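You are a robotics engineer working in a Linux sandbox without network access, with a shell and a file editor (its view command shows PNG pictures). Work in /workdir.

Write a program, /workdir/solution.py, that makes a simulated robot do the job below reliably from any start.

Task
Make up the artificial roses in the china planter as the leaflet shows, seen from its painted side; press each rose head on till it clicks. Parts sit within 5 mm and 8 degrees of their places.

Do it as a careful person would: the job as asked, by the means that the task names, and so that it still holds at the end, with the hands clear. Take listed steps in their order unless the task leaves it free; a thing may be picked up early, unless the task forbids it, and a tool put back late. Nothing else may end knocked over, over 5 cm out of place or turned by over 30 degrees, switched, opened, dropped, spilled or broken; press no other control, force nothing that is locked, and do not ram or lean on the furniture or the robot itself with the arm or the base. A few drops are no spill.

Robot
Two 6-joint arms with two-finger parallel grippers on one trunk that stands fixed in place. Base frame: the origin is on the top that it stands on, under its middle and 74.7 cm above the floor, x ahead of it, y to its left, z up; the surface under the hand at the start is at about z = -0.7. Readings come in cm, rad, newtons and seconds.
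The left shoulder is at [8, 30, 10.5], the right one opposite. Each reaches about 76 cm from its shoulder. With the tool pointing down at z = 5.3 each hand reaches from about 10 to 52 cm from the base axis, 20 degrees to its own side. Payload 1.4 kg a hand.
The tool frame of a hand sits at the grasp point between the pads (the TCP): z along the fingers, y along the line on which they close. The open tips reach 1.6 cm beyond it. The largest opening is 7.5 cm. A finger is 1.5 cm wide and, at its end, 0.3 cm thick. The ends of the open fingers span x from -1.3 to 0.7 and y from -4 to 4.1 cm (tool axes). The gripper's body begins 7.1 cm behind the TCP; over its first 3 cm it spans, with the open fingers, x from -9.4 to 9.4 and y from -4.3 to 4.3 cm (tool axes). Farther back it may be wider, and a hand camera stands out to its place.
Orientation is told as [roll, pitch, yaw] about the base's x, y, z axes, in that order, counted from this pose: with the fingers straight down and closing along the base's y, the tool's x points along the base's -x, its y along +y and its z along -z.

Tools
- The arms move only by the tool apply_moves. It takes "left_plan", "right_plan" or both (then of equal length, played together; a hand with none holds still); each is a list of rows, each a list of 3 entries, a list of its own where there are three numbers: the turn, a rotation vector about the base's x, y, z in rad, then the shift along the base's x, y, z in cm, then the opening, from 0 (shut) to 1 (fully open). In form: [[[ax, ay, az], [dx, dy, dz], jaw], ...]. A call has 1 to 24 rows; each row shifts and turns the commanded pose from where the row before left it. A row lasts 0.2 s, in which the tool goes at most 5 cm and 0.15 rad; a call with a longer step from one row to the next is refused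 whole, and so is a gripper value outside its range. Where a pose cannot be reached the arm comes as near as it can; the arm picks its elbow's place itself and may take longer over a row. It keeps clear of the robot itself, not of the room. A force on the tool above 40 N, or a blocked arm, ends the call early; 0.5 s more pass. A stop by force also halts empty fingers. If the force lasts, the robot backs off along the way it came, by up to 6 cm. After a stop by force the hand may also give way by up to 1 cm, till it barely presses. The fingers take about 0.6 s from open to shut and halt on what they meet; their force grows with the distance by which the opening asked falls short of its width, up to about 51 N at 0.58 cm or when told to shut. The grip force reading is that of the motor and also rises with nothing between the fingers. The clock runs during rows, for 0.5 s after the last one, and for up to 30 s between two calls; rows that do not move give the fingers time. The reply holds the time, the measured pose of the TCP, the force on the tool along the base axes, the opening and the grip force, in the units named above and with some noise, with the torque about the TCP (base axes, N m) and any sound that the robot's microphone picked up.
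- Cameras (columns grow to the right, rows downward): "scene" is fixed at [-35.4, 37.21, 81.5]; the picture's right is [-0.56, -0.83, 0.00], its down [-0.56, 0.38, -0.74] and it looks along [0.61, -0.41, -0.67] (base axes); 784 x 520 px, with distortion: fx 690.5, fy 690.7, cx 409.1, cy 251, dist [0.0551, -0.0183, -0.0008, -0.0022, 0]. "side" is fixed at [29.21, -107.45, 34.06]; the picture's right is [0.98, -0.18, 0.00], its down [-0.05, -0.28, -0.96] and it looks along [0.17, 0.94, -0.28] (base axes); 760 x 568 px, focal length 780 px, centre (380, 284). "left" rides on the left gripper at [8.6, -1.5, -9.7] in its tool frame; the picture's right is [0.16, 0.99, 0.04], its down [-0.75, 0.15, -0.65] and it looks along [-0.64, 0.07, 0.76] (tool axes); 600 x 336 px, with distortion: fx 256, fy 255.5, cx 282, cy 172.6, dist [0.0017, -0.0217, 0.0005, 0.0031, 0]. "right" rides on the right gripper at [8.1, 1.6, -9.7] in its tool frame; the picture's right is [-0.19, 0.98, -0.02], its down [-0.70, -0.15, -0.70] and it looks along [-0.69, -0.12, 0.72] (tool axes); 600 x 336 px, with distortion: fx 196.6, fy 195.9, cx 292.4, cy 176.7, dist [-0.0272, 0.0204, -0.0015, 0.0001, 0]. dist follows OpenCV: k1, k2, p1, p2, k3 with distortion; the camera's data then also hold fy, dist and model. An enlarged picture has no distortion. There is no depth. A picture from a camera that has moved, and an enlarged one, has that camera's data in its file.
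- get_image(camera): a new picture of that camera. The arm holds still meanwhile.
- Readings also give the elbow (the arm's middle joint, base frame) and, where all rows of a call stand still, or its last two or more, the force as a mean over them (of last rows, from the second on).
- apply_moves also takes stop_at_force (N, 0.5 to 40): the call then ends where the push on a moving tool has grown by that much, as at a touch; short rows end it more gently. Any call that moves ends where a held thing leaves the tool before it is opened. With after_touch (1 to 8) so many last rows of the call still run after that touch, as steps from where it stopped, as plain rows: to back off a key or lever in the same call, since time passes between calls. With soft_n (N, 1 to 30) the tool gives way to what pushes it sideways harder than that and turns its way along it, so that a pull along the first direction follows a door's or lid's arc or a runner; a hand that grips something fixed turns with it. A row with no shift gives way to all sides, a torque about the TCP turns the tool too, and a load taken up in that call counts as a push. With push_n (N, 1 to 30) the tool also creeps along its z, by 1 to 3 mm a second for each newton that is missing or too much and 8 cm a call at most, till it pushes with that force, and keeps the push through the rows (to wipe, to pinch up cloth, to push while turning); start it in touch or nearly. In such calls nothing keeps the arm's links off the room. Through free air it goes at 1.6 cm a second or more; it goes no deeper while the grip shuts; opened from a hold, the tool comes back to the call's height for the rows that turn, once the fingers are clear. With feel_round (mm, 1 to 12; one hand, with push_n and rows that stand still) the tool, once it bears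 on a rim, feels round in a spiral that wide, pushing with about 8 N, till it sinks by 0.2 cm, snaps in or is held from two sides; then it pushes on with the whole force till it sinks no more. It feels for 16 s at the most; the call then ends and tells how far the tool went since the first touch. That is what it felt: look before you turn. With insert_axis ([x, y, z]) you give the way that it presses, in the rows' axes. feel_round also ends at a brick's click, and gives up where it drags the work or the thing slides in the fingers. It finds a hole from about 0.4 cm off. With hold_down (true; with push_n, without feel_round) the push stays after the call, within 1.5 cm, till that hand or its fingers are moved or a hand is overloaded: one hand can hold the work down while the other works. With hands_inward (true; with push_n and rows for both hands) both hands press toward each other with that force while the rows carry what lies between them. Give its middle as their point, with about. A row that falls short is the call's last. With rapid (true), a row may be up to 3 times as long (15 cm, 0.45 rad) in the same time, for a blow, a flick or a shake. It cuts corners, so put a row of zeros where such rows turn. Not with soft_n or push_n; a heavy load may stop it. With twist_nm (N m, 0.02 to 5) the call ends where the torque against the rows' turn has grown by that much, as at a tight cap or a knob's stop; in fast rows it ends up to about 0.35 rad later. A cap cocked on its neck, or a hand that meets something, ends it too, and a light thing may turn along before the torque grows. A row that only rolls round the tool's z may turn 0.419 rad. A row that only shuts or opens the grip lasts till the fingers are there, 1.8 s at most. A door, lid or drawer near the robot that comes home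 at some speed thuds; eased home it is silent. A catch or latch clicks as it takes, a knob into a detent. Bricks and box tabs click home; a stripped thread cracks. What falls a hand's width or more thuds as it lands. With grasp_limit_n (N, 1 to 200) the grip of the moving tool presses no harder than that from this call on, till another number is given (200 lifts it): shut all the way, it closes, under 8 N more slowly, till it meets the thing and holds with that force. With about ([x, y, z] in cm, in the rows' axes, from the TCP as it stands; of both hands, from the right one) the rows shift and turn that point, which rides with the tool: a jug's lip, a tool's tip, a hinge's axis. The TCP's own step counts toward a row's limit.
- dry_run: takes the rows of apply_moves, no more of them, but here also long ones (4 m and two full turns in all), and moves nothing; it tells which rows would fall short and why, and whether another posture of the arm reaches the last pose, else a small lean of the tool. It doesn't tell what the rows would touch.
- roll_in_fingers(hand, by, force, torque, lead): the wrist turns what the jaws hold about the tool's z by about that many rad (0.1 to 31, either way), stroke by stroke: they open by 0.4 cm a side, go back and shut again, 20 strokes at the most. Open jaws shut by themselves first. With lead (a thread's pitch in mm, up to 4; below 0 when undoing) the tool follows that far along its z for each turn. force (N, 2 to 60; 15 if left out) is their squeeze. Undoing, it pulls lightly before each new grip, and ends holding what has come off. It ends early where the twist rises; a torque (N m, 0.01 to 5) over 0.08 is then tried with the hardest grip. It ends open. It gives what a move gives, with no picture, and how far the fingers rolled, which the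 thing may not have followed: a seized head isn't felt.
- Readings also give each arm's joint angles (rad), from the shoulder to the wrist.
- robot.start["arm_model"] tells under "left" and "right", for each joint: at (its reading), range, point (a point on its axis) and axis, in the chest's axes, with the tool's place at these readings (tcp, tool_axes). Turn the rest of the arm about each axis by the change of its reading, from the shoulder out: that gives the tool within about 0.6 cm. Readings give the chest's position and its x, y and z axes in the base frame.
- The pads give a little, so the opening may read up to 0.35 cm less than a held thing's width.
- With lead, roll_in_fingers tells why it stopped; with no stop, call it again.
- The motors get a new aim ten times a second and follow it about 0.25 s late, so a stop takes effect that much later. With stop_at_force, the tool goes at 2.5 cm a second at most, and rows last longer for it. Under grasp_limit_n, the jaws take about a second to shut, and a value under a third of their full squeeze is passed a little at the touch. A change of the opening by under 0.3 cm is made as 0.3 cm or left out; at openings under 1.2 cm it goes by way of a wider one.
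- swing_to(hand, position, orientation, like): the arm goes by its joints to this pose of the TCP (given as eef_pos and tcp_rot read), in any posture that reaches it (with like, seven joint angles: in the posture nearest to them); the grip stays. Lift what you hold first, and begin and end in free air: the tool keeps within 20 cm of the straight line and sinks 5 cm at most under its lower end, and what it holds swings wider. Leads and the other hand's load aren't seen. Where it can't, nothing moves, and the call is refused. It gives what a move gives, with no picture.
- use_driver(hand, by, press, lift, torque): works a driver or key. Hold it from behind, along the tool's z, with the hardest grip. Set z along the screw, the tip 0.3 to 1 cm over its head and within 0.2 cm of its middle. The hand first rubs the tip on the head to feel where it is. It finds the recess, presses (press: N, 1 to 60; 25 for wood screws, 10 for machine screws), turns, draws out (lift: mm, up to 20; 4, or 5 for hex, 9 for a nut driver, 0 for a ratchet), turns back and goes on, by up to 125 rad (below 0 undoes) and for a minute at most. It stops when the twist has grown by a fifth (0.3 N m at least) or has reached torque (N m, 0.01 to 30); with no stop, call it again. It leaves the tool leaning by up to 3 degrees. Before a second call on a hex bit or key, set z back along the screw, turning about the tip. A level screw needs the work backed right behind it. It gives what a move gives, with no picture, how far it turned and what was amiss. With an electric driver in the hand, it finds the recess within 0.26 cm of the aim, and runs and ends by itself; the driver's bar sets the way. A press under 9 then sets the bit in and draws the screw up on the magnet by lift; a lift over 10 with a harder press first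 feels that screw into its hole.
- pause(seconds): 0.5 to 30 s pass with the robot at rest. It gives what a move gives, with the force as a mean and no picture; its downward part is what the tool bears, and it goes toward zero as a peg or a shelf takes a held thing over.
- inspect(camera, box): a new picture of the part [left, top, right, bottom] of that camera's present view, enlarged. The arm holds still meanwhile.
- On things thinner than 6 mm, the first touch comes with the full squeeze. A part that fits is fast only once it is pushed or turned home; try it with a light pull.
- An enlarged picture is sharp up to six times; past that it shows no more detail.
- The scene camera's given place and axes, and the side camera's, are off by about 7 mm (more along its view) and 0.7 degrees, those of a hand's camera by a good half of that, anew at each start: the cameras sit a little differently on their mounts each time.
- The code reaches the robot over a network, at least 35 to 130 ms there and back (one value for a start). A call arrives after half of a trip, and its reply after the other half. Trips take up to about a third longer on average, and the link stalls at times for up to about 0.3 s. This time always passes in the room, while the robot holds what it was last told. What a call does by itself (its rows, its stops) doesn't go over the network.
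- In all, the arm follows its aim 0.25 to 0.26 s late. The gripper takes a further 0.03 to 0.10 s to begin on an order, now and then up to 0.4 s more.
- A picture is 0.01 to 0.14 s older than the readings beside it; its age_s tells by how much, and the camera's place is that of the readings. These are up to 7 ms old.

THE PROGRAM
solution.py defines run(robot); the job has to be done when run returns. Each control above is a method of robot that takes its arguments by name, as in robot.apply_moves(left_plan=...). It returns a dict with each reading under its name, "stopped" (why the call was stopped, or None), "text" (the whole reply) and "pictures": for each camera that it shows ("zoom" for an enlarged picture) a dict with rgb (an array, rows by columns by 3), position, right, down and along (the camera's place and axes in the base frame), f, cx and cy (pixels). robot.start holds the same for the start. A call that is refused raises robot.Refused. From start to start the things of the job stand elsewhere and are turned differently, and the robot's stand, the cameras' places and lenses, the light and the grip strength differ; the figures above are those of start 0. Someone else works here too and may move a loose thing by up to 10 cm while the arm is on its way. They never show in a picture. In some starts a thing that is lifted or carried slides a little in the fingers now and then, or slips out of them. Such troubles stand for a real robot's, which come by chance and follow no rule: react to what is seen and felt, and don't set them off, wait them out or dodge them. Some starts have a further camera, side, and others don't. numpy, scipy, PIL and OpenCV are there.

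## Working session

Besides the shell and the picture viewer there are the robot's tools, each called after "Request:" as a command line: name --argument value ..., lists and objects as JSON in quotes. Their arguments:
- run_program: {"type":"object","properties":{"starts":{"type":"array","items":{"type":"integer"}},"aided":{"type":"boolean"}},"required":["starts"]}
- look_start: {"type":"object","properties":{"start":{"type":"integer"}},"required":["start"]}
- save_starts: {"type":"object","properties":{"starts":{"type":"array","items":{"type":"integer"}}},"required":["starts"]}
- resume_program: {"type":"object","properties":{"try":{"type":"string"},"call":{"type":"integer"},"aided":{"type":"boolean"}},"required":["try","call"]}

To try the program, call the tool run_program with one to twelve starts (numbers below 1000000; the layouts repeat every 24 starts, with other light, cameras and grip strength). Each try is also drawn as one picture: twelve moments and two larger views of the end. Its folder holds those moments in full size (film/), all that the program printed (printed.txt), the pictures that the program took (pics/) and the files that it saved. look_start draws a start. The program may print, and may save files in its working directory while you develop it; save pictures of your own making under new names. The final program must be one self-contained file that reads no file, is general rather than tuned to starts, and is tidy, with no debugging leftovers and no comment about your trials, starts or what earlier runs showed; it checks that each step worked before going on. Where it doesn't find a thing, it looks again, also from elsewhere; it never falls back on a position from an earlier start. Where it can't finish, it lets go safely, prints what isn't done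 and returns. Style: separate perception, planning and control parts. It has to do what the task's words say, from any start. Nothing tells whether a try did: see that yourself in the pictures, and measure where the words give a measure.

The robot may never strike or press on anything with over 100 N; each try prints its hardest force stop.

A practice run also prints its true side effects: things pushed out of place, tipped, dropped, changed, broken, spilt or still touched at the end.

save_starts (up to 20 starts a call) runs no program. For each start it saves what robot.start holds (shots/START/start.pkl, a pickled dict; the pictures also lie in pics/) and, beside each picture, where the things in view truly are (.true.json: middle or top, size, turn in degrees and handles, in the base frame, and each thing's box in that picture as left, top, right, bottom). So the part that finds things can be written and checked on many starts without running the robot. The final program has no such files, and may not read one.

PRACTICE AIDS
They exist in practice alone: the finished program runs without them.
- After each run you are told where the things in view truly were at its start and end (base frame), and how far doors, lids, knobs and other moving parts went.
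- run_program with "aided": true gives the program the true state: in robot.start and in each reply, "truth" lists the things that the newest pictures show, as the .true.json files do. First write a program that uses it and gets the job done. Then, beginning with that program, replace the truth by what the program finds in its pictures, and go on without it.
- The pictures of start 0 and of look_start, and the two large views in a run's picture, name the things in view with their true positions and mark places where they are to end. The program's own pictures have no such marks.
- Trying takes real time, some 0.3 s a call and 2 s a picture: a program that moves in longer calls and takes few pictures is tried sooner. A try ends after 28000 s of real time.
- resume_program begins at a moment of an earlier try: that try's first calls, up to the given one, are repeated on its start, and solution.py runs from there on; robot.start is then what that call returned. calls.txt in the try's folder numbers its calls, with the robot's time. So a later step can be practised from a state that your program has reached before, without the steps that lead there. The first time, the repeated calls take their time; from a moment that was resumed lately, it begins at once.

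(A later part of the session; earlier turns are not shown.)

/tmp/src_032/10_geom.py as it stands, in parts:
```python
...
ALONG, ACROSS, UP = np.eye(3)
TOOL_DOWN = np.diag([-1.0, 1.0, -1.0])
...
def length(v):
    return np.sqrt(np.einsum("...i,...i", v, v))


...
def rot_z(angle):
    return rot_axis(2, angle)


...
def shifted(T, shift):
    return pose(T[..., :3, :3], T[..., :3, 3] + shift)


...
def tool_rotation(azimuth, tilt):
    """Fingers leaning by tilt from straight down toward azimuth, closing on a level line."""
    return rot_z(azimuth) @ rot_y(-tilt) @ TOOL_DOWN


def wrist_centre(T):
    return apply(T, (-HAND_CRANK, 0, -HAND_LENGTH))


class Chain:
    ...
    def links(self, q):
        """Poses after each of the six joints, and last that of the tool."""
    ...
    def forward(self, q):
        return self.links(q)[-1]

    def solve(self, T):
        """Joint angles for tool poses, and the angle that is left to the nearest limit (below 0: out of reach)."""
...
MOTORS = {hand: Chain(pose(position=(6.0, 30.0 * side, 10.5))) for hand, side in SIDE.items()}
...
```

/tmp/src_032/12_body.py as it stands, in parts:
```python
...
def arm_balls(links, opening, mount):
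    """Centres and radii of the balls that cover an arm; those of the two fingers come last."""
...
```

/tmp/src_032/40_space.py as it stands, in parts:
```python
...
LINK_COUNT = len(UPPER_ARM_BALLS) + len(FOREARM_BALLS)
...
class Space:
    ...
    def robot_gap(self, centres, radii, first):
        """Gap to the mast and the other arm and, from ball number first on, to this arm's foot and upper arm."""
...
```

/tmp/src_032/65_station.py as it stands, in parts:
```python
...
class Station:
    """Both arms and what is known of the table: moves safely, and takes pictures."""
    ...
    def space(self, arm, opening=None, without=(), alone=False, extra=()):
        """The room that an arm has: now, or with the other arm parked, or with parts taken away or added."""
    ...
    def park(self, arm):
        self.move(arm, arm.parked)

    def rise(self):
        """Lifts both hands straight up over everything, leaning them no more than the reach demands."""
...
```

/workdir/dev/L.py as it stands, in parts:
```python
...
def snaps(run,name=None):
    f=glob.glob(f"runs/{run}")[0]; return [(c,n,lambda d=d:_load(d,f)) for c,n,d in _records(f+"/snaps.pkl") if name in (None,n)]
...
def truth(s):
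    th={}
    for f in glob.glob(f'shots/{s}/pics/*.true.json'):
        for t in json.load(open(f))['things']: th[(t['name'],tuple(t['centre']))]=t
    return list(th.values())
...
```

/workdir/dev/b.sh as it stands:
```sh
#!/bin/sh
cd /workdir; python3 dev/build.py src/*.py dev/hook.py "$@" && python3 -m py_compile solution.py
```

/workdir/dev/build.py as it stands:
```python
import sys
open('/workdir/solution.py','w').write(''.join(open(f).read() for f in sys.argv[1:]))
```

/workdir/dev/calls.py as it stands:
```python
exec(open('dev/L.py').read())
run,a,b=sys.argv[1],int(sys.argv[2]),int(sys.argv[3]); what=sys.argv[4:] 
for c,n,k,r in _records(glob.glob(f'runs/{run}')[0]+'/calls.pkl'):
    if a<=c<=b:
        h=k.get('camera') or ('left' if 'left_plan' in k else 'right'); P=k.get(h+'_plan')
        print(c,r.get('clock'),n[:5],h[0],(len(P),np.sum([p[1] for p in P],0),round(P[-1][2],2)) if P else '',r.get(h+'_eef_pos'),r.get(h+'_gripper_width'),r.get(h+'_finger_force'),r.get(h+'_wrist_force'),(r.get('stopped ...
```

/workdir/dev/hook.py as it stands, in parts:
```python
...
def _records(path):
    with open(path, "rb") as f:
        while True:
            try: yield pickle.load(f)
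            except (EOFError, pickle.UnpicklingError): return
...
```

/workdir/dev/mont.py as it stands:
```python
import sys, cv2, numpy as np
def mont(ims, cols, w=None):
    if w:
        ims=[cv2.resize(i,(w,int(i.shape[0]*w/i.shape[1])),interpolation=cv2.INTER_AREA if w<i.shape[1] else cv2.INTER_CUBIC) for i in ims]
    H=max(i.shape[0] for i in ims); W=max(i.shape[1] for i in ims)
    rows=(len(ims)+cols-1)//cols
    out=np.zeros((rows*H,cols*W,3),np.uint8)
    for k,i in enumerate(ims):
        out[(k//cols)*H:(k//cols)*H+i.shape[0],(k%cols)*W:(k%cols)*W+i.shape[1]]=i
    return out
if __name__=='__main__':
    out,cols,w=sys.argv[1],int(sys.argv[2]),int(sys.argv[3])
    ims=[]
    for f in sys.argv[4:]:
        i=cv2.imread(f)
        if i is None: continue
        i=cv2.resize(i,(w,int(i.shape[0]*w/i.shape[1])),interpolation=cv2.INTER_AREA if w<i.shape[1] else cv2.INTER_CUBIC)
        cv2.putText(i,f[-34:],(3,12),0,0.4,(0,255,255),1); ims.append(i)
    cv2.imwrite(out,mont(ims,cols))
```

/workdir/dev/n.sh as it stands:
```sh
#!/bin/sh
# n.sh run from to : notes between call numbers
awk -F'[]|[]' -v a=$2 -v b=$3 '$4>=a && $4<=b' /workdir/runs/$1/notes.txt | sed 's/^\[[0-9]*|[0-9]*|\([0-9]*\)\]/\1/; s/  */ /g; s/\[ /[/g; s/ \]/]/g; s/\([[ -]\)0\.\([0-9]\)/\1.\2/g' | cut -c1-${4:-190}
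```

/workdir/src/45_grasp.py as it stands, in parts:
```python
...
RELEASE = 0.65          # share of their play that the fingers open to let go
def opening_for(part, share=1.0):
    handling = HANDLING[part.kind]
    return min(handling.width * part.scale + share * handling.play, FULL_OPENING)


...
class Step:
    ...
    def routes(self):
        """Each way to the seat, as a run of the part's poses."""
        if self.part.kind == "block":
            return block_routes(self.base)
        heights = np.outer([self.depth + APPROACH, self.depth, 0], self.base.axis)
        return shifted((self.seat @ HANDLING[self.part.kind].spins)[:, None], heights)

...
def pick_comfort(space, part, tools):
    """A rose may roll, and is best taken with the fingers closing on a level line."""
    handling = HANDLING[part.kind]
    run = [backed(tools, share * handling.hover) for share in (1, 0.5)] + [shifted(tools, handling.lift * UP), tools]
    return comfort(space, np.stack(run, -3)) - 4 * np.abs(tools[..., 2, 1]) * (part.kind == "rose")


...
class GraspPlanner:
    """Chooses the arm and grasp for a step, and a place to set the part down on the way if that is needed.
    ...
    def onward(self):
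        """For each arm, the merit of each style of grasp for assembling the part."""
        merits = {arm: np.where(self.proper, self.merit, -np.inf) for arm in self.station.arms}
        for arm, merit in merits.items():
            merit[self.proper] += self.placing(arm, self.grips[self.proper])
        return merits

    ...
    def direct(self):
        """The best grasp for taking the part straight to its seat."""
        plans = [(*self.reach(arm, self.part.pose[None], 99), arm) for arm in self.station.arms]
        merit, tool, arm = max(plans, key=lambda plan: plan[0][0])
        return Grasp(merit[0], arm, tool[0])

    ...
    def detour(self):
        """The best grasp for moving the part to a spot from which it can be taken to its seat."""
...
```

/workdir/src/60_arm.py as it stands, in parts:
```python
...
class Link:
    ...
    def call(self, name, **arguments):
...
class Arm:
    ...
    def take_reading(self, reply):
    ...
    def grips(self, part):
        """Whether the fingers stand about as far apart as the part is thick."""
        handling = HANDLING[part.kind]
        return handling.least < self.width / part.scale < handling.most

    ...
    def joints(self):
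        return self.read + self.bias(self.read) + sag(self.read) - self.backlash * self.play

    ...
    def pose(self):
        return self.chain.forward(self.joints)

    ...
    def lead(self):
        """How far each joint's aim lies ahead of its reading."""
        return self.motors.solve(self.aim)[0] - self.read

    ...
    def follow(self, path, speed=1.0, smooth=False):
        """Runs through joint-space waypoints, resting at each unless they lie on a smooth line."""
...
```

```bash
cd /workdir && dev/n.sh 033_start140 0 300 175 | grep -v "guesses" | awk '$1>150' | head -70
```

```text
154 place leaf 1.8 [.93 .92] .89 [16.55 -9.57 -.67] [-.01 -.01 1.]
158 place leaf 1.89 [.94 .96] .85 [15.3 12.19 -.55] [-.01 0. 1.]
162 place leaf 1.81 [.92 .95] .87 [33.13 7.89 -.48] [0. 0. 1.]
166 place red rose 1.2 1.0 [40.46 -59.47 .07] [-.03 .01 1.]
170 place pink rose 1.27 1.0 [65.33 -53.37 -.66] [-.04 .03 1.]
174 place yellow rose .84 .92 [37.66 -42.51 .19] [.02 .02 1.]
178 place blue rose 1.09 1.0 [54.14 -41.88 -.77] [0. 0. 1.]
182 place white rose .9 .78 [22. -38.87 -.58] [.03 .03 1.]
184 colours .07 ['blue', 'pink', 'white', 'yellow', 'red']
187 colours .06 ['blue', 'pink', 'white', 'yellow', 'red']
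187 take block -.95 right tilt .15 [0. 0. 5.78] [28.46 -23.72 -.62] None
191 place block 1.79 [.96] .93 [28.53 -23.68 -.63] [-0. -0. 1.]
191 confirm [-.03 -.07 .01]
197 grip [-.05 -.02 -.09] 5.15 [-1.6 -.8 .7]
199 carry -.45 [.34 .38 1.59 1.12 -.14 -1.08]
205 joint 1 [.9 .84 .72 .91 .71 .83] [.98, .93] rel [-.06 1.21 4.39] tilt [-.29 -.06] [-0. -0.] twist .03 sd [.05 .04 .03] slip [-.08 .06 .1] cross 1.0
210 dip [-.03 -.03 -.09] [.9 -.4 1.2]
212 block [.13 .53 .01] [-1.6 1.4 -2.2]
213 block [-.01 .54 .08] [-1. .3 -1.3]
214 block [-.09 .15 -.02] [-.3 -.2 .1]
215 block [-.13 -.07 -.01] [.1 -.7 .2]
216 down .78 [-.7 -.7 3.9]
217 down .75 [.4 0. 9.4]
222 place block 1.45 [.95 .98] .91 [41.23 -19.89 .59] [-.01 0. 1.]
222 check block offset .26 high .12 twist -.0 True
222 take long stem -1.2 right tilt .88 [-.22 .22 14.32] [38.45 16.92 -.09] None
227 place long stem 1.93 [.91] .83 [38.45 16.66 .09] [-.04 -.01 1.]
227 confirm [.01 -.16 -.3]
234 grip [-.01 -.03 .11] .41 [-.8 -1.2 -.4]
236 carry -.33 [.36 -.25 2.16 .38 .19 .16]
237 !! apply_moves stopped in row 12 (right hand): the force on the tool passed its limit at 44 N (the readings are from after the stop); the commanded pose is now the measure
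237 TROUBLE the right arm stopped short: stopped in row 12 (right hand): the force on the tool passed its limit at 44 N (the readings are from after the stop); the commanded p
239 carry -.32 [.36 -.25 2.16 .38 .19 .16]
245 joint 1 [.92 .92 .83 0. .95 .97] [.89, 1.0] rel [.56 -1.01 2.2] tilt [.03 .06] [-.01 -0.] twist .0 sd [.06 .08 .06] slip [.31 .01 -.1] cross .97
254 joint 0 [.9 .92 .94 0.] [.98, 1.0] rel [.29 -1.15 .25] tilt [.02 .05] [-.01 -0.] twist .0 sd [.06 .16 .11] slip [.02 -.02 -.04] cross .96
256 joint 0 [.9 .92 .93 .94 0. .94] [.95, 1.0] rel [.29 -1.14 .26] tilt [.02 .05] [-.01 -0.] twist .0 sd [.04 .06 .05] slip [.02 .01 -0.] cross .96
265 joint 0 [.93 .92 .94 0.] [.97, 1.0] rel [.28 -.65 .43] tilt [.01 .04] [-.01 -0.] twist .0 sd [.18 .12 .11] slip [-.02 -.03 -.05] cross .53
267 joint 0 [.93 .92 .91 .94 0. .94] [.96, 1.0] rel [.3 -.66 .42] tilt [0. .05] [-.01 -0.] twist .0 sd [.08 .08 .06] slip [-.03 -.03 -.03] cross .84
275 joint 0 [.91 .92 .92 0.] [.99, 1.0] rel [.31 -.66 .4] tilt [-0. .05] [-.01 -0.] twist .0 sd [.1 .17 .11] slip [-.02 -0. .02] cross .84
277 joint 0 [.91 .92 .94 .92 0. .94] [.97, 1.0] rel [.31 -.67 .4] tilt [.01 .05] [-.01 -0.] twist .0 sd [.07 .08 .07] slip [0. -0. -0.] cross .84
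285 joint 0 [.94 .92 .94 0.] [.98, 1.0] rel [.3 -.67 .4] tilt [.01 .04] [-.01 -0.] twist .0 sd [.18 .12 .13] slip [.02 .01 -.02] cross .52
287 joint 0 [.94 .92 .91 .94 0. .93] [.98, 1.0] rel [.3 -.67 .4] tilt [.01 .04] [-.01 -0.] twist .0 sd [.04 .05 .04] slip [.02 .01 -.05] cross .99
287 TROUBLE the long stem could not be brought over the block
293 place planter 1.53 [.78 .89] .78 [41.23 -19.76 -.36] [-0. -0. 1.]
293 carry -.2 [.37 -.28 2.2 .33 .2 .16]
```

```bash
cd /workdir && cat > /tmp/a.py <<'E'
exec(open('dev/L.py').read())
for c,n,k,r in _records('runs/033_start140/calls.pkl'):
    if (234<=c<=253 or c in(264,284,524,546,817,818,819,840)) and n=='apply_moves':
        h='left' if 'left_plan' in k else 'right'
        print(c,h[0],len(k[h+'_plan']),'R',r['right_eef_pos'],r['right_wrist_force'],np.array(r['right_joint angles']),'L',r['left_eef_pos'],r['left_wrist_force'], str(r['stopped'])[130:300] if r['stopped'] else '')
E
python3 /tmp/a.py; ls runs/033_start140/film | head -30
```

```text
234 r 5 R [37.72, 17.35, 15.38] [-0.8, -1.2, -0.4] [1.   0.5  0.   1.34 0.35 1.65 0.05] L [16.98, 46.65, 34.79] [0.3, 0.2, -0.9] 
235 r 5 R [37.62, 17.17, 15.5] [0.4, -2.1, -4.9] [1.   0.52 0.   1.29 0.41 1.65 0.05] L [16.98, 46.65, 34.79] [0.7, 0.0, 0.0] 
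236 r 7 R [37.7, 17.07, 15.57] [0.5, 0.8, -6.8] [1.   0.56 0.   1.18 0.53 1.65 0.04] L [16.98, 46.65, 34.79] [1.5, 0.0, 0.3] 
237 r 21 R [39.34, 16.35, 16.32] [-1.9, -0.9, 0.4] [0.93 0.48 0.   1.36 0.3  1.52 0.11] L [17.02, 46.63, 34.78] [0.4, -0.1, 0.1] ed pose is now the measured one
238 r 5 R [39.23, 16.23, 17.87] [-1.5, -0.8, -1.7] [0.94 0.48 0.   1.29 0.39 1.56 0.12] L [17.05, 46.66, 34.78] [-0.6, 1.0, 0.5] 
239 r 5 R [39.41, 15.9, 19.62] [-1.5, -2.0, -1.3] [0.93 0.48 0.   1.21 0.47 1.57 0.1 ] L [17.04, 46.66, 34.78] [-0.1, 0.4, 0.3] 
240 r 19 R [42.1, -19.77, 23.96] [0.4, 1.0, 0.9] [ 0.38 -0.18  0.    1.76  0.68  1.84  0.17] L [17.05, 46.66, 34.78] [0.2, 0.5, 0.6] 
242 l 21 R [42.1, -19.77, 23.96] [0.8, 1.4, 0.2] [ 0.38 -0.18  0.    1.76  0.68  1.84  0.17] L [39.44, -8.71, 17.15] [-0.5, 0.3, 0.3] 
244 l 7 R [42.1, -19.77, 23.96] [0.5, 1.0, 0.7] [ 0.38 -0.18  0.    1.76  0.68  1.84  0.17] L [46.2, -4.34, 15.17] [-3.5, 2.0, -0.7] 
246 r 7 R [41.6, -20.24, 22.39] [2.3, -0.3, 0.5] [ 0.38 -0.22  0.    1.87  0.6   1.88  0.19] L [46.2, -4.34, 15.18] [-2.2, 1.7, -1.5] 
247 r 2 R [41.47, -19.92, 21.77] [0.9, 0.0, 1.6] [ 0.39 -0.23  0.    1.9   0.58  1.88  0.2 ] L [46.2, -4.34, 15.18] [-3.3, 1.9, -1.3] 
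248 r 2 R [41.41, -19.58, 22.18] [0.5, 0.1, -1.2] [ 0.4  -0.23  0.    1.88  0.59  1.88  0.21] L [46.2, -4.34, 15.18] [-2.8, 2.0, -1.3] 
249 r 1 R [41.64, -19.48, 22.92] [-0.9, -1.7, -1.5] [ 0.4  -0.23  0.    1.86  0.59  1.88  0.21] L [46.2, -4.34, 15.18] [-2.9, 1.9, -1.7] 
250 r 2 R [41.36, -19.49, 22.1] [1.4, -0.5, 0.7] [ 0.4  -0.23  0.    1.88  0.59  1.88  0.21] L [46.2, -4.34, 15.18] [-2.6, 1.2, -0.4] 
251 r 2 R [41.73, -19.93, 22.54] [-1.6, -0.1, -1.5] [ 0.39 -0.23  0.    1.87  0.59  1.88  0.2 ] L [46.2, -4.34, 15.18] [-3.2, 1.1, -1.0] 
252 r 2 R [41.57, -19.91, 22.03] [1.0, 0.6, 0.6] [ 0.39 -0.23  0.    1.89  0.58  1.88  0.21] L [46.2, -4.34, 15.18] [-3.1, 1.2, -1.6] 
524 r 1 R [27.96, -24.05, 1.2] [1.3, 0.6, 2.1] [ 0.7  -0.03  0.    2.43  0.76  1.91 -1.32] L [16.91, 46.84, 35.01] [0.8, 0.3, 0.2] 
546 r 1 R [28.46, -23.87, 1.3] [-0.3, -1.6, 0.0] [ 0.69 -0.04  0.    2.44  0.72  1.92 -1.33] L [16.91, 46.84, 35.01] [0.4, -0.3, -0.8] 
817 r 2 R [41.57, 0.03, 8.44] [1.3, 2.0, 0.6] [ 0.63  0.29  0.    1.78  0.36  1.25 -0.43] L [16.8, 47.0, 34.98] [0.1, -0.2, -1.2] 
818 r 1 R [41.5, 0.06, 8.41] [-1.0, -0.4, -1.0] [ 0.63  0.29  0.    1.78  0.36  1.25 -0.43] L [16.8, 47.0, 34.98] [0.0, 0.1, -1.6] 
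819 r 1 R [41.68, 0.18, 8.59] [-2.0, -1.1, -0.4] [ 0.63  0.3   0.    1.78  0.35  1.25 -0.43] L [16.8, 47.0, 34.98] [1.0, 0.2, -1.3] 
840 r 1 R [41.32, -0.54, 7.94] [-3.5, -2.1, 0.9] [ 0.65  0.31  0.    1.76  0.41  1.39 -0.17] L [16.8, 46.99, 34.99] [0.7, 0.0, -0.5] 
00_0s.png
01_40s.png
02_92s.png
03_133s.png
04_220s.png
05_353s.png
06_490s.png
07_751s.png
08_883s.png
09_1038s.png
10_1279s.png
11_1471s.png
```

View /workdir/runs/033_start140/film.png

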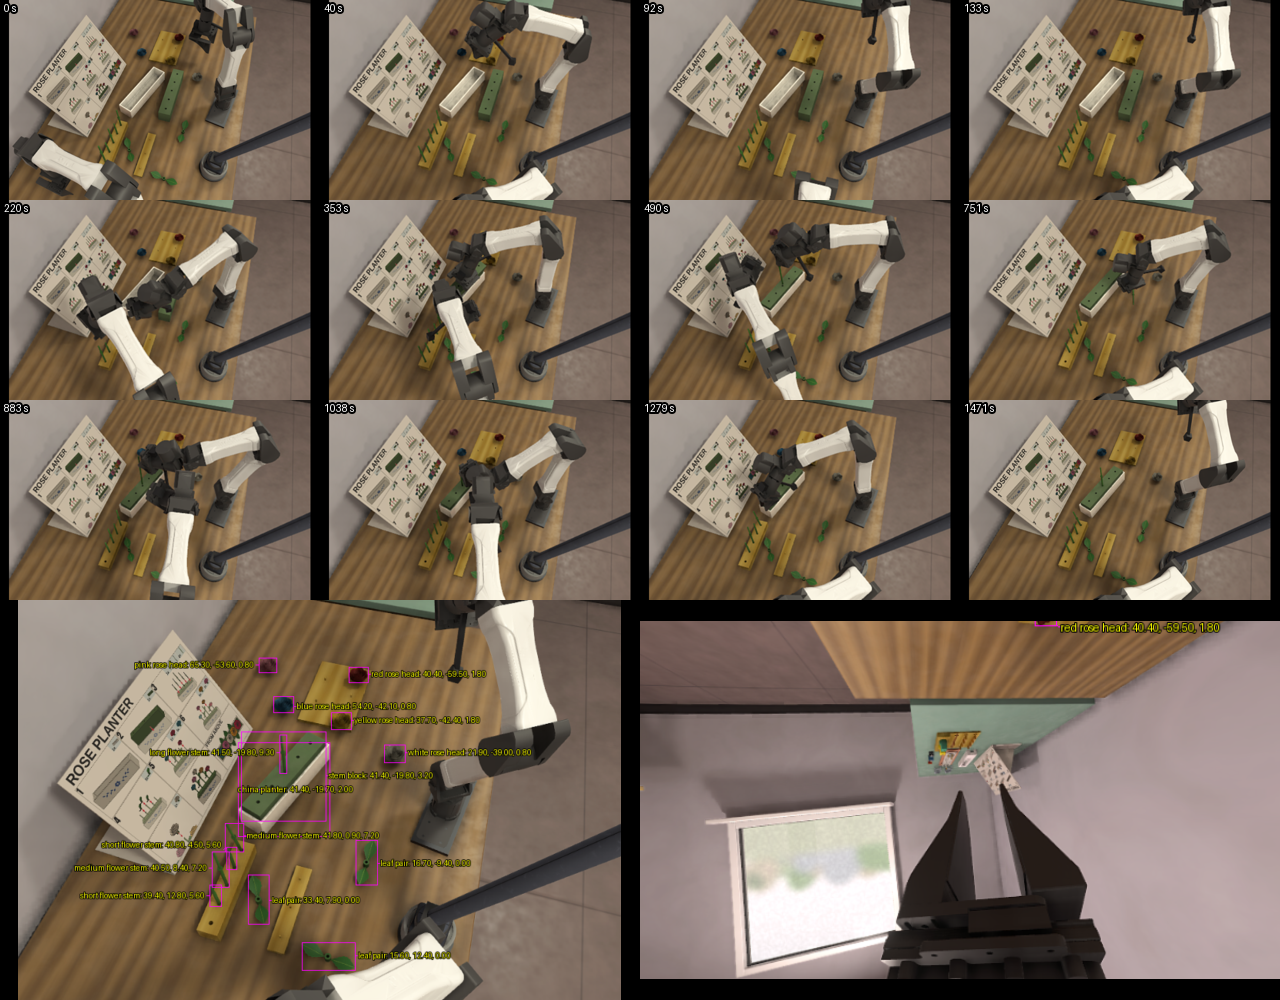

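```bash
cd /workdir && dev/n.sh 033_start127 596 625 200 | grep -v guesses; python3 - <<'E'
exec(open('dev/L.py').read())
for c,n,k,r in _records('runs/033_start127/calls.pkl'):
    if c in (611,622): print({a:b for a,b in r.items() if 'reach' in a or a=='stopped' or a=='right_joint angles'})
E
cat > exp/sw.py <<'E'
def _run(robot):
    st = Station(robot); st.rise()
    L, R = st.arms
    for a in st.arms: st.park(a)
    def probe(tag):
        for a in st.arms:
            q = a.joints.copy(); out = []
            for s in (1, -1, 1, -1):
                a.follow([q + s * 0.07]); out.append(a.lead())
            print(tag, a.hand, 1000 * np.mean(out, 0))
    probe("before")
    def sync(a):
        r = st.link.call("pause", seconds=0.5)
        t0 = r["clock"]; p0 = a.pose[:3, 3]
        r2 = st.link.call("swing_to", hand=a.hand, position=r[a.hand + "_eef_pos"], orientation=r[a.hand + "_tcp_rot"], like=r[a.hand + "_joint angles"])
        a.aim = pose(Rotation.from_euler("xyz", r[a.hand + "_tcp_rot"]).as_matrix() @ TOOL_DOWN, r[a.hand + "_eef_pos"])
        print("swing", r2["clock"] - t0, a.pose[:3, 3] - p0, r2["stopped"], [k for k in r2 if k not in r], r2["text"][:200])
    sync(R); probe("swing R, no stop")
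    r = st.link.call("apply_moves", right_plan=[[[0, 0, 0], [0, 0, 2], 0]] * 3 + [[[0, 0, 0], [0, 0, -2], 0]] * 3, stop_at_force=0.5)
    print(r["stopped"])
    if r["stopped"]:
        for a in st.arms: a.aim = a.motors.forward(a.read)
    probe("stop")
    sync(R); sync(L); probe("both synced")
    R.follow([R.chain.solve(pose(tool_rotation(0, 0), (22, -52, 2.5)))[0]])
    try: sync(R)
    except Trouble as t: print(t)
    R.follow([R.parked]); probe("low")
E
dev/b.sh exp/sw.py
```

```text
598 straight .04 .95 [-2.2 0. 0.]
603 place blue rose 1.3 .97 [35.83 16.49 11.83] [.03 -.03 1.]
603 check blue rose offset .06 high -.03 twist .0 True
603 take pink rose -1.55 right tilt .6 [-.07 -.27 2.51] [17.06 -29.42 .52] None
607 place pink rose .82 .92 [17.18 -28.77 .45] [.14 .55 .82]
607 confirm [-.66 .03 .07]
611 TROUBLE the right arm stopped short: right hand out of reach, approached as far as the arm can
618 place pink rose .88 .9 [17.58 -28.43 .49] [-.07 -.11 .99]
618 take pink rose -3.49 right tilt .08 [-.02 -.03 2.6] [17.58 -28.43 .49] [28.03 -14.36 .55]
621 place pink rose 1.02 .92 [17.11 -28.56 .67] [-.07 -.11 .99]
621 confirm [.33 .31 -.25]
622 TROUBLE the right arm stopped short: right hand out of reach, approached as far as the arm can
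{'stopped': None, 'right_joint angles': [0.454, -0.365, 0.0, 2.538, 1.077, 1.59, -0.922], 'right hand out of reach, approached as far as the arm can': "row 1 (row 1: the arm would meet the robot's body; short by 0.3 cm and 0.0 rad)"}
{'stopped': None, 'right_joint angles': [0.138, -0.623, 0.0, 2.447, 1.236, 1.44, -0.792], 'right hand out of reach, approached as far as the arm can': "row 1 (row 1: the arm would meet the robot's body; short by 0.3 cm and 0.0 rad)"}
```

Request:
run_program --starts '[14]' --aided true

```text
start 14: the program ran to its end; ended at 48 s after 26 calls; force stops 0; side effects: none; picture: runs/034_start14/film.png
truly, at the start (base frame, cm): china planter middle [28.5, 19.4, 2.1], turned -96.0 degrees; stem block middle [13.4, -12.6, 2.3], turned 109.0 degrees; short flower stem middle [27.8, 50.0, 5.5], turned -81.0 degrees; medium flower stem middle [29.7, 38.4, 7.1], turned -81.0 degrees; leaf pair middle [38.2, 55.0, 0.3], turned -143.0 degrees; long flower stem middle [26.9, 53.8, 8.7], turned -81.0 degrees; leaf pair middle [17.2, 21.5, 0.3], turned -153.0 degrees; medium flower stem middle [28.4, 46.1, 7.1], turned -81.0 degrees; leaf pair middle [20.4, 44.6, 0.3], turned 101.0 degrees; short flower stem middle [29.1, 42.3, 5.5], turned -81.0 degrees; yellow rose head middle [51.8, -4.0, 1.1], turned 75.0 degrees; blue rose head middle [38.2, -2.1, 1.1], turned 34.0 degrees; red rose head middle [43.2, -30.6, 1.1], turned 29.0 degrees; white rose head middle [49.8, -16.3, 1.1], turned 174.0 degrees; pink rose head middle [7.9, 8.8, 1.1], turned 71.0 degrees
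truly, at the end (base frame, cm): china planter middle [28.5, 19.4, 2.1], turned -96.0 degrees; stem block middle [13.4, -12.6, 2.3], turned 109.0 degrees; short flower stem middle [27.8, 50.0, 5.5], turned -81.0 degrees; medium flower stem middle [29.7, 38.4, 7.1], turned -81.0 degrees; leaf pair middle [38.2, 55.0, 0.3], turned -143.0 degrees; long flower stem middle [26.9, 53.8, 8.7], turned -81.0 degrees; leaf pair middle [17.2, 21.5, 0.3], turned -153.0 degrees; medium flower stem middle [28.4, 46.1, 7.1], turned -81.0 degrees; leaf pair middle [20.4, 44.6, 0.3], turned 101.0 degrees; short flower stem middle [29.1, 42.3, 5.5], turned -81.0 degrees; yellow rose head middle [51.8, -4.0, 1.1], turned 75.0 degrees; blue rose head middle [38.2, -2.1, 1.1], turned 34.0 degrees; red rose head middle [43.2, -30.6, 1.1], turned 29.0 degrees; white rose head middle [49.8, -16.3, 1.1], turned 174.0 degrees; pink rose head middle [7.9, 8.8, 1.1], turned 71.0 degrees
before left [-0.2   1.4  -1.17 -1.64  4.4  -1.49]
before right [ -7.9    2.22  -4.85  -0.64 -10.79  -3.72]
swing 0.8000000000000007 [ 0.02  0.03 -0.01] None [] clock: 28.1
left_eef_pos: [16.1, 45.54, 38.8]
left_tcp_rot: [-0.007, -1.082, 1.04]
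left_wrist_force: [1.1, -1.1, -0.4]
left_moment: [0.01, 0.06, -0.03]
left_gripper_width: 0.0
left_finger_force: 44.9

swing R, no stop left [ 5.05 -1.18  1.81 -1.95  2.45  1.17]
swing R, no stop right [18.42  2.22  1.4  -1.08 18.89  6.34]
stopped in row 1 (right hand): the force on the tool changed by as much as was asked; the commanded pose now lies on the row's line, as far along as the tool got
.py", line 2958, in run
    else: _run(robot)
          ~~~~^^^^^^^
  File "solution.py", line 2984, in _run
    probe("stop")
    ~~~~~^^^^^^^^
  File "solution.py", line 2970, in probe
    a.follow([q + s * 0.07]); out.append(a.lead())
    ~~~~~~~~^^^^^^^^^^^^^^^^
  File "solution.py", line 1986, in follow
    self.send(aims + aims[-1:])
    ~~~~~~~~~^^^^^^^^^^^^^^^^^^
  File "solution.py", line 1949, in send
    reply = self.link.call("apply_moves", **{self.hand + "_plan": rows}, **options)
  File "solution.py", line 1854, in call
    raise Trouble(f"{name} was refused: {refusal}") from refusal
<run_path>.Trouble: apply_moves was refused: row 1 steps farther than a row can; nothing moved
```

```bash
cd /workdir && python3 - <<'E'
exec(open('dev/L.py').read())
for q2 in (-.55,-.45,-.4): T=MOTORS['left'].forward(np.array([1,q2,1.45,1.35,0,0])); print(q2,T[:3,3],length((wrist_centre(T)-MOTORS['left'].foot)[:2]))
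E
sed -i 's/    for a in st.arms: st.park(a)/    for a in st.arms: a.follow([np.array([0.3 * SIDE[a.hand], 0.1, 1.4, 1.0, 0, 0])])/' exp/sw.py
python3 - <<'E'
s=open('/workdir/exp/sw.py').read()
s=s.replace("for s in (1, -1, 1, -1)","for s in (1, -1)*3").replace(', r2["text"][:200]','')
open('/workdir/exp/sw.py','w').write(s)
E
dev/b.sh exp/sw.py
```

```text
-0.55 [16.59 46.49 34.42] 9.400135041275783
-0.45 [17.83 48.42 32.55] 13.137214818914225
-0.4 [18.41 49.33 31.52] 14.966319546303566
```

Request:
run_program --starts '[14]' --aided true

```text
start 14: the program ran to its end; ended at 142 s after 75 calls; force stops 0; side effects: none; picture: runs/035_start14/film.png
truly, at the start (base frame, cm): china planter middle [28.5, 19.4, 2.1], turned -96.0 degrees; stem block middle [13.4, -12.6, 2.3], turned 109.0 degrees; short flower stem middle [27.8, 50.0, 5.5], turned -81.0 degrees; medium flower stem middle [29.7, 38.4, 7.1], turned -81.0 degrees; leaf pair middle [38.2, 55.0, 0.3], turned -143.0 degrees; long flower stem middle [26.9, 53.8, 8.7], turned -81.0 degrees; leaf pair middle [17.2, 21.5, 0.3], turned -153.0 degrees; medium flower stem middle [28.4, 46.1, 7.1], turned -81.0 degrees; leaf pair middle [20.4, 44.6, 0.3], turned 101.0 degrees; short flower stem middle [29.1, 42.3, 5.5], turned -81.0 degrees; yellow rose head middle [51.8, -4.0, 1.1], turned 75.0 degrees; blue rose head middle [38.2, -2.1, 1.1], turned 34.0 degrees; red rose head middle [43.2, -30.6, 1.1], turned 29.0 degrees; white rose head middle [49.8, -16.3, 1.1], turned 174.0 degrees; pink rose head middle [7.9, 8.8, 1.1], turned 71.0 degrees
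truly, at the end (base frame, cm): china planter middle [28.5, 19.4, 2.1], turned -96.0 degrees; stem block middle [13.4, -12.6, 2.3], turned 109.0 degrees; short flower stem middle [27.8, 50.0, 5.5], turned -81.0 degrees; medium flower stem middle [29.7, 38.4, 7.1], turned -81.0 degrees; leaf pair middle [38.2, 55.0, 0.3], turned -143.0 degrees; long flower stem middle [26.9, 53.8, 8.7], turned -81.0 degrees; leaf pair middle [17.2, 21.5, 0.3], turned -153.0 degrees; medium flower stem middle [28.4, 46.1, 7.1], turned -81.0 degrees; leaf pair middle [20.4, 44.6, 0.3], turned 101.0 degrees; short flower stem middle [29.1, 42.3, 5.5], turned -81.0 degrees; yellow rose head middle [51.8, -4.0, 1.1], turned 75.0 degrees; red rose head middle [43.2, -30.6, 1.1], turned 29.0 degrees; white rose head middle [49.8, -16.3, 1.1], turned 174.0 degrees; pink rose head middle [7.9, 8.8, 1.1], turned 71.0 degrees
before left [-0.7   0.76 -5.08  1.63 -0.51 -0.05]
before right [-2.94  0.06 -2.31 -1.26 -3.25 -0.86]
swing 0.7999999999999972 [-0.02  0.   -0.03] None []
swing R, no stop left [ 0.02 -2.85  0.66 -1.4  -0.52  0.65]
swing R, no stop right [-0.87  1.15 -7.13 -1.6  -1.51  0.68]
stopped in row 1 (right hand): the force on the tool changed by as much as was asked; the commanded pose now lies on the row's line, as far along as the tool got
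stop left [ 0.36  0.76 -5.    4.47 -1.79 -0.18]
stop right [-0.41  0.39 -3.79  3.35  2.59  0.97]
swing 0.9000000000000057 [ 0.   -0.    0.01] None []
swing 0.7999999999999972 [-0.02 -0.04 -0.05] None []
both synced left [ 2.51 -1.39  0.65 -2.97  2.74  1.52]
both synced right [-2.03 -1.37 -0.75 -0.2  -2.65  0.72]
swing 0.7999999999999972 [ 0.02 -0.02  0.  ] None []
low left [-0.35 -2.2   3.2  -4.26  0.15  0.64]
low right [-7.14 -1.17 -0.71  0.44 -6.71 -0.88]
```

```bash
cd /workdir && cat src/12_body.py | sed -n 1,45p; cat > /tmp/a.py <<'E'
exec(open('dev/L.py').read())
job=snaps('033_start127','fetch')[0][2]()[0]; st=job.station
for run in sorted(glob.glob('runs/0[23]*/calls.pkl')):
  for c,n,k,r in _records(run):
    for key in r:
        if 'out of reach' in key:
            arm=st.arms['right' in key]; arm.take_reading(r); sp=st.space(arm,None,(),True)
            cs,rs=arm_balls(arm.chain.links(arm.joints),arm.width,arm.mount); g=sp.robot_gap(cs[None],rs,LINK_COUNT)[0]
            print(run[5:17],c,arm.read,round(g.min(),2),g.argmin(),r[key][-70:])
E
python3 /tmp/a.py
```

```text
# ---- The robot's shape: balls (x, y, z, radius) on its links, and the fingers as wedges ----

UPPER_ARM_BALLS = np.linspace([0, 0, 0, 4.8], [0, 0, 26.4, 4.8], 6)
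FOREARM_BALLS = np.linspace([-5.8, 0, 1.4, 4.8], [0, 0, 25.2, 4.5], 6)
WRIST_BALLS = np.array([[-7, 0, 7.4, 5.2], [0, 0, 3.5, 4.0]])
PALM_BALLS = np.vstack([np.linspace([-4.4, 0, -17, 3.8], [-4.4, 0, -10, 3.8], 3), [[-8.3, 0, -9.8, 2.1]],
                        grid([-8, -4.4, -0.8], [-2.9, 0, 2.9], [-6.9], [2.2])])
FINGER_BALLS = np.array([[0.4, 0.1, 1.3, 0.32], [-0.4, 0.1, 1.3, 0.32], [0.3, 0.2, 0.4, 0.42],
                         [-1.2, 0.2, 0.4, 0.42], [0.1, 0.4, -0.9, 0.6], [-1.2, 0.4, -0.9, 0.6],
                         [-2.4, 0.4, -0.9, 0.6], [-0.1, 0.7, -2.4, 0.85], [-2, 0.7, -2.4, 0.85],
                         [-3.8, 0.7, -2.4, 0.85], [-0.5, 1.3, -4.2, 1.4], [-3, 1.3, -4.2, 1.4],
                         [-5.6, 1.3, -4.4, 1.4], [-1, 1.5, -6, 1.7], [-4.4, 1.5, -6, 1.7], [-8, 1.5, -6, 1.7]])
FINGER_SIDES = [[0, -1, 0, 0.1], [1, 0, 0, 0.85], [-1, 0, 1, 2.4]]         # inside: n . p <= d
FINGER_WEDGES = np.array([FINGER_SIDES + [[0, 0, 1, 1.75], [0, 0, -1, 1.6], [0, 1, 0.19, 0.7]],
                          FINGER_SIDES + [[0, 0, 1, -1.6], [0, 0, -1, 7.0], [0, 1, 0.46, 0.3]]])
MAST = ((5.0, 6.0), (3.9, 9.5), (2.5, 99.0))                                # radius, top
STAND_BALLS = np.vstack([np.linspace([0, 0, 10, 2.5], [0, 0, 70, 2.5], 16), [[0, 0, 3, 6.5]],
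                         grid([6], [-30, 30], [3, 8], [5]), grid([6], [-37, -23, 23, 37], [0], [4.5])])


def arm_balls(links, opening, mount):
    """Centres and radii of the balls that cover an arm; those of the two fingers come last."""
    camera = np.r_[apply(mount, (0, 0, -1.1)), 2.0]
    stalk = np.linspace([0, 0.5 * camera[1], -12.3, 1.2], camera - [1.8, 0, 0.4, 0.8], 4)
    finger = FINGER_BALLS + [0, opening / 2, 0, 0]
    groups = ((1, UPPER_ARM_BALLS), (2, FOREARM_BALLS), (3, WRIST_BALLS),
              (6, np.vstack([PALM_BALLS, camera, stalk, finger, finger * [1, -1, 1, 1]])))
    return (np.concatenate([apply(links[link], balls[:, :3]) for link, balls in groups], -2),
            np.concatenate([balls[:, 3] for _, balls in groups]))


def finger_wedges(tool, opening):
    """Bounding planes of both fingers, in the frame in which the tool's pose is given."""
    wedges = []
    for side in (1, -1):
        normals = (FINGER_WEDGES[..., :3] * [1, side, 1]) @ tool[:3, :3].T
        reach = FINGER_WEDGES[..., 3] + normals @ apply(tool, (0, side * opening / 2, 0))
        wedges.extend(np.concatenate([normals, reach[..., None]], -1))
    return wedges


def solid_wedge(solid, margin=0.0):
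    place, half, _ = solid
029_start13/ 1054 [-0.71  0.35  1.34  0.83 -0.34 -0.59] 18.37 7  can't take that pose from this posture; short by 0.0 cm and 0.07 rad)
033_start127 611 [ 0.45 -0.37  2.54  1.08  0.02 -0.92] 1.06 45 w 1: the arm would meet the robot's body; short by 0.3 cm and 0.0 rad)
033_start127 622 [ 0.14 -0.62  2.45  1.23 -0.13 -0.79] 0.65 42 w 1: the arm would meet the robot's body; short by 0.3 cm and 0.0 rad)
```

```bash
cd /workdir && dev/n.sh 033_start132 480 848 150 | grep -E "take|TROUB|check"; dev/n.sh 033_start134 195 420 170 | grep -E "take|joint|dip|block \[|down|TROU|grip|check"| head -64
```

```text
487 check leaf offset .16 high -.13 twist -.0 True
487 take leaf -1.91 left tilt .6 [.5 -.1 2.] [18.11 6.84 -.26] None
545 check leaf offset .05 high -.12 twist .01 True
545 take leaf -15.26 left tilt .3 [.11 .24 2.56] [51.48 38.17 -.07] [26.39 5.34 -.32]
576 take leaf -15.17 left tilt .3 [.11 .24 2.56] [26.43 5.21 -.29] [28.64 -4.33 -.32]
605 take leaf -15.5 right tilt .6 [.08 -.5 2.25] [28.8 -3.73 .25] [26.39 5.34 -.32]
632 take leaf -15.54 right tilt .6 [.08 .5 2.25] [26.31 5.34 .25] [27.52 .5 -.32]
658 take leaf -15.17 right tilt .3 [-.11 .24 2.56] [27.55 .85 -.4] [28.64 -4.33 -.32]
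681 take leaf -15.17 right tilt .3 [-.11 .24 2.56] [28.88 -4.21 -.4] [26.39 5.34 -.32]
704 take leaf -15.17 right tilt .3 [-.03 .26 2.56] [26.63 5.35 -.33] [28.64 -4.33 -.32]
728 take leaf -15.17 right tilt .3 [.03 .26 2.56] [28.59 -4.41 -.39] [28.64 -4.33 -.32]
751 take leaf -15.17 right tilt .3 [.03 .26 2.56] [28.63 -4.24 -.41] [27.52 .5 -.32]
773 take leaf -15.17 right tilt .3 [.11 .24 2.56] [27.66 .62 -.39] [26.39 5.34 -.32]
799 take leaf -15.17 right tilt .3 [.11 .24 2.56] [26.38 5.26 -.34] [27.52 .5 -.32]
823 take leaf -15.17 right tilt .3 [.11 .24 2.56] [27.5 .51 -.38] [26.39 5.34 -.32]
201 grip [.02 -.03 .08] 4.8 [.5 1.1 .4]
209 guesses block [1.54 1.36 1.4 1.14 1.09 1.11 .92]
209 joint 1 [.97 .92 .94 .91 .83 .77] [.92, .97] rel [.43 .66 4.65] tilt [-.29 -.05] [0. -0.] twist -.01 sd [.05 .04 .03] slip [.04 0. -0.] cross .88
216 dip [.04 -.01 -.1] [-.8 1.2 -1.3]
218 block [.13 .49 .03] [.5 1. -1.2]
219 block [-.09 .32 .98] [.8 -1.1 7.]
220 block [-.02 .02 .22] [-1.8 -.4 7.9]
221 block [-.04 -.26 1.07] [0. -1.7 11.8]
221 TROUBLE the block stuck in the planter
236 guesses block [1.73 1.69 1.68]
240 take block -.89 left tilt .15 [0. 0. 5.43] [11.41 -8.87 -.17] None
248 grip [.1 .04 .04] 4.8 [-.2 1.7 -.4]
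256 guesses block [1.5 1.33 1.38 1.17 1.1 1.1 .84]
256 joint 1 [.94 .92 .73 .92 .77 .88] [.93, .99] rel [.51 1.23 4.88] tilt [-.31 -.07] [0. -0.] twist .0 sd [.04 .05 .03] slip [.08 .02 -.08] cross .82
260 dip [-.08 .11 -.15] [1.1 -.6 -.1]
262 block [.14 .5 .07] [-.1 .7 -1.5]
263 block [-.07 .32 .92] [.4 -1.3 5.2]
264 block [-.02 -.11 .29] [-1.3 -.7 2.3]
265 block [-.05 -.39 1.12] [-1.4 -2.8 11.9]
265 TROUBLE the block stuck in the planter
291 take block -.9 left tilt .15 [0. 0. 5.44] [12.88 -12.34 -.26] None
299 grip [-.03 -.01 .11] 4.8 [.1 1.4 .1]
307 guesses block [1.51 1.34 1.37 1.09 1.08 1.06 .76]
307 joint 1 [.95 .93 .83 .92 .86 .89] [.95, .98] rel [.48 .94 5.01] tilt [-.28 -.07] [0. -0.] twist -.0 sd [.05 .04 .03] slip [.03 -.03 -.1] cross .86
310 dip [.01 .04 .01] [0. -.4 -.5]
312 block [.18 .52 .03] [-.4 .7 -1.]
313 block [-.02 .39 .44] [1.3 -1.7 3.9]
314 block [-.03 .02 .39] [-2.2 -.7 2.5]
315 block [-.1 -.28 1.13] [-.5 -2.6 12.5]
315 TROUBLE the block stuck in the planter
341 take block -.89 left tilt .25 [0. 0. 5.44] [11.55 -9.01 -.18] None
349 grip [-.01 .07 0.] 4.8 [.3 1.2 .5]
355 guesses block [1.5 1.36 1.34 1.21 .91 1.17 .82]
355 joint 1 [.95 .94 .92 .76] [.98, .98] rel [.62 .99 4.8] tilt [-.29 -.07] [0. -0.] twist -.0 sd [.07 .07 .05] slip [-.06 -.02 -.02] cross .8
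359 dip [.07 -0. .06] [.3 -.5 .4]
361 block [.14 .47 .02] [.4 -.5 -1.2]
362 block [-.08 .35 1.08] [.3 -1.9 8.5]
363 block [-.08 -.12 .2] [.3 -.5 4.4]
364 block [-.13 -.39 1.05] [-.4 -2.1 11.1]
364 TROUBLE the block stuck in the planter
379 guesses block [1.75 1.7 1.7]
383 take block -.92 left tilt .25 [0. 0. 5.46] [11.26 -8.95 -.25] None
390 grip [-.04 -.03 .06] 4.8 [-.3 .4 -.4]
398 guesses block [1.48 1.3 1.36 1.13 .93 1.07 .87]
398 joint 1 [.9 .96 .75 .79 .94 .88] [.95, .96] rel [.96 1.17 5.08] tilt [-.31 -.06] [0. -0.] twist .0 sd [.05 .04 .03] slip [.08 .01 -.03] cross .85
402 dip [-.05 .1 -.16] [1.2 -.5 -1.2]
404 block [.21 .63 .1] [-.8 .5 -1.3]
405 block [.03 .65 -.25] [1.3 1.4 .8]
406 block [-.01 .19 -.18] [1.3 1. -.1]
407 block [-.01 -.05 .4] [-1.3 -.9 6.8]
412 check block offset .05 high .09 twist .0 True
412 take long stem -.64 left tilt .49 [-.16 .09 11.32] [27.2 54.1 .37] None
```

```bash
cd /workdir && cat > /tmp/a.py <<'E'
exec(open('dev/L.py').read())
for call in (545,576,681):
    c,n,ld=[s for s in snaps('033_start132','fetch') if s[0]==call][0]
    job,step=ld(); st=job.station; P=GraspPlanner(st,step); part=step.part
    print(call,P.direct().merit,P.detour().merit)
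    for arm in st.arms:
        o=P.onward[arm]; k=np.argsort(-o)[:4]; print(' ',arm.hand,o[k],np.arccos(-P.grips[k,2,2]),pick_comfort(P.then[arm],part,part.pose@P.spins@P.grips[k,None]).max(1))
arm=st.arms[0]; routes=step.routes(); tools=routes@P.grips[P.proper][:,None,None]
sp=st.space(arm,opening_for(part,RELEASE),[part,step.base],True)
for arm in st.arms:
    q,room=arm.chain.solve(tools); r=room.min(-1).max(-1); print(arm.hand,r.reshape(11,7).round(2)[6:])
E
python3 /tmp/a.py; python3 dev/calls.py 033_start134 214 222 planter block | sed 's/, (\[[0-9. ,-]*\], [-0-9.]*, 0)\]$//' | cut -c1-200
```

```text
545 -inf -22.113565657826065
  left [-19.6  -inf  -inf  -inf] [0.7 0.3 0.3 0.3] [  -inf -21.98  -0.85  -0.88]
  right [-inf -inf -inf -inf] [0.3 0.3 0.3 0.3] [-inf -inf -inf -inf]
576 -inf -21.996428404889087
  left [-19.6  -inf  -inf  -inf] [0.7 0.3 0.3 0.3] [ -inf -0.66 -0.57 -0.6 ]
  right [-inf -inf -inf -inf] [0.3 0.3 0.3 0.3] [-inf -inf -inf -inf]
681 -21.50198843489305 -21.94594130370428
  left [-19.6  -inf  -inf  -inf] [0.7 0.3 0.3 0.3] [-1.9 -inf -inf -inf]
  right [-inf -inf -inf -inf] [0.3 0.3 0.3 0.3] [-0.89 -0.63 -0.55 -0.53]
left [[-0.22 -0.25 -0.28 -0.32 -0.37 -0.42 -0.48]
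 [-0.21 -0.21 -0.22 -0.28 -0.34 -0.41 -0.49]
 [-0.21 -0.21 -0.21 -0.24 -0.32 -0.41 -0.5 ]
 [-0.21 -0.21 -0.21 -0.21 -0.29 -0.4  -0.52]
 [ 0.01 -0.21 -0.21 -0.21 -0.27 -0.41 -0.54]]
right [[-0.21 -0.21 -0.21 -0.21 -0.21 -0.21 -0.21]
 [-0.21 -0.21 -0.21 -0.21 -0.21 -0.21 -0.21]
 [-0.21 -0.21 -0.21 -0.21 -0.21 -0.21 -0.21]
 [-0.21 -0.21 -0.21 -0.21 -0.21 -0.21 -0.21]
 [-0.21 -0.21 -0.21 -0.21 -0.21 -0.21 -0.21]]
214 360.3 apply l (2, array([-0.08, -0.37, -0.52]), 0.0) [27.75, 19.9, 12.61] 4.8 35.0 [0.3, 0.2, 0.3]   [([28.5, 19.4, 2.1], -96.0, 0), ([28.3, 20.6, 10.0], 84.0, 18)
215 361.4 apply l (3, array([-0.06, -0.03, -1.41]), 0.0) [27.87, 19.66, 11.51] 4.8 34.2 [-0.2, 0.6, 0.5]   [([28.5, 19.4, 2.1], -96.0, 0), ([28.5, 20.3, 8.9], 84.0, 18)
216 362.2 apply l (1, array([ 0.4 , -0.02,  0.27]), 0.0) [27.94, 19.76, 11.26] 4.8 34.8 [-0.8, 1.2, -1.3]   [([28.5, 19.4, 2.1], -96.0, 0), ([28.5, 20.4, 8.6], 84.0, 17)
217 363.6 apply l (4, array([-1.65, -1.45,  0.15]), 0.0) [26.82, 18.44, 11.36] 4.8 35.1 [1.4, 1.0, -0.8]   [([28.5, 19.4, 2.1], -96.0, 0), ([27.5, 19.2, 8.8], 85.0, 18)
218 366.3 apply l (11, array([ 1.41, -0.51, -1.28]), 0.0) [28.32, 18.27, 10.44] 4.8 35.0 [0.5, 1.0, -1.2]   [([28.5, 19.4, 2.1], -96.0, 0), ([28.3, 19.1, 7.8], 84.0, 7)
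219 368.3 apply l (7, array([ 0.39,  0.36, -1.7 ]), 0.0) [28.51, 18.45, 9.78] 4.8 35.2 [0.8, -1.1, 7.0]   [([28.5, 19.4, 2.1], -96.0, 0), ([28.4, 19.2, 7.3], 84.0, 6)
220 370.1 apply l (6, array([-0.01,  0.62, -1.51]), 0.0) [28.62, 18.73, 7.89] 4.8 34.5 [-1.8, -0.4, 7.9]   [([28.5, 19.4, 2.1], -96.0, 0), ([28.5, 19.6, 5.5], 84.0, 11)
221 371.6 apply l (5, array([ 0.04,  0.35, -0.89]), 0.0) [28.63, 18.75, 7.86] 4.8 34.4 [0.0, -1.7, 11.8]   [([28.5, 19.4, 2.1], -96.0, 0), ([28.5, 19.6, 5.5], 84.0, 11)
222 373.4 apply l (6, array([ 0.07, -0.29,  3.92]), 0.0) [28.57, 18.79, 9.67] 4.8 34.4 [0.0, -0.8, -2.1]   [([28.5, 19.4, 2.1], -96.0, 0), ([28.4, 19.6, 7.2], 84.0, 11)
```

```bash
cd /workdir && cat > /tmp/a.py <<'E'
exec(open('dev/L.py').read())
c,n,ld=[s for s in snaps('033_start132','fetch') if s[0]==545][0]
job,step=ld(); st=job.station; P=GraspPlanner(st,step); part=step.part; print(part.scale,step.mouth,st.arms[0].chain.low,st.arms[0].chain.high)
for arm in st.arms:
  for tw in (-.8,-.4,0,.4,.8):
    out=[]
    for h in (2.5,1.2,0,-5.4):
        seat=shifted(step.seat@pose(rot_z(tw))@P.spins,(step.depth+h)*UP)
        q,room=arm.chain.solve(seat[:,None]@P.grips[P.proper]); out.append(room.max())
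    print(arm.hand,tw,np.array(out))
for s in range(24):
    T=truth(s); p=[t for t in T if t['name']=='china planter'][0]; c=np.array(p['centre']); print(s,round(min(length((c-a.chain.foot)[:2]) for a in st.arms)),end=' | ')
E
python3 /tmp/a.py
```

```text
1.0029205733173958 [49.33  2.59 18.89] [-2.59 -1.53  0.45 -1.58 -1.58 -2.11] [2.57 2.07 3.05 1.49 1.49 2.01]
left -0.8 [0.2  0.34 0.44 0.75]
left -0.4 [0.2  0.34 0.44 0.75]
left 0 [0.02 0.22 0.35 0.68]
left 0.4 [-0.21 -0.21 -0.21  0.4 ]
left 0.8 [-0.21 -0.21 -0.21  0.34]
right -0.8 [-0.21 -0.21 -0.15  0.5 ]
right -0.4 [-0.21  0.09  0.25  0.64]
right 0 [-0.21  0.09  0.25  0.64]
right 0.4 [-0.21  0.09  0.25  0.64]
right 0.8 [-0.21  0.09  0.25  0.64]
0 33 | 1 39 | 2 41 | 3 35 | 4 33 | 5 31 | 6 43 | 7 41 | 8 35 | 9 45 | 10 46 | 11 34 | 12 53 | 13 36 | 14 26 | 15 42 | 16 36 | 17 40 | 18 45 | 19 41 | 20 36 | 21 37 | 22 39 | 23 39 | 
```

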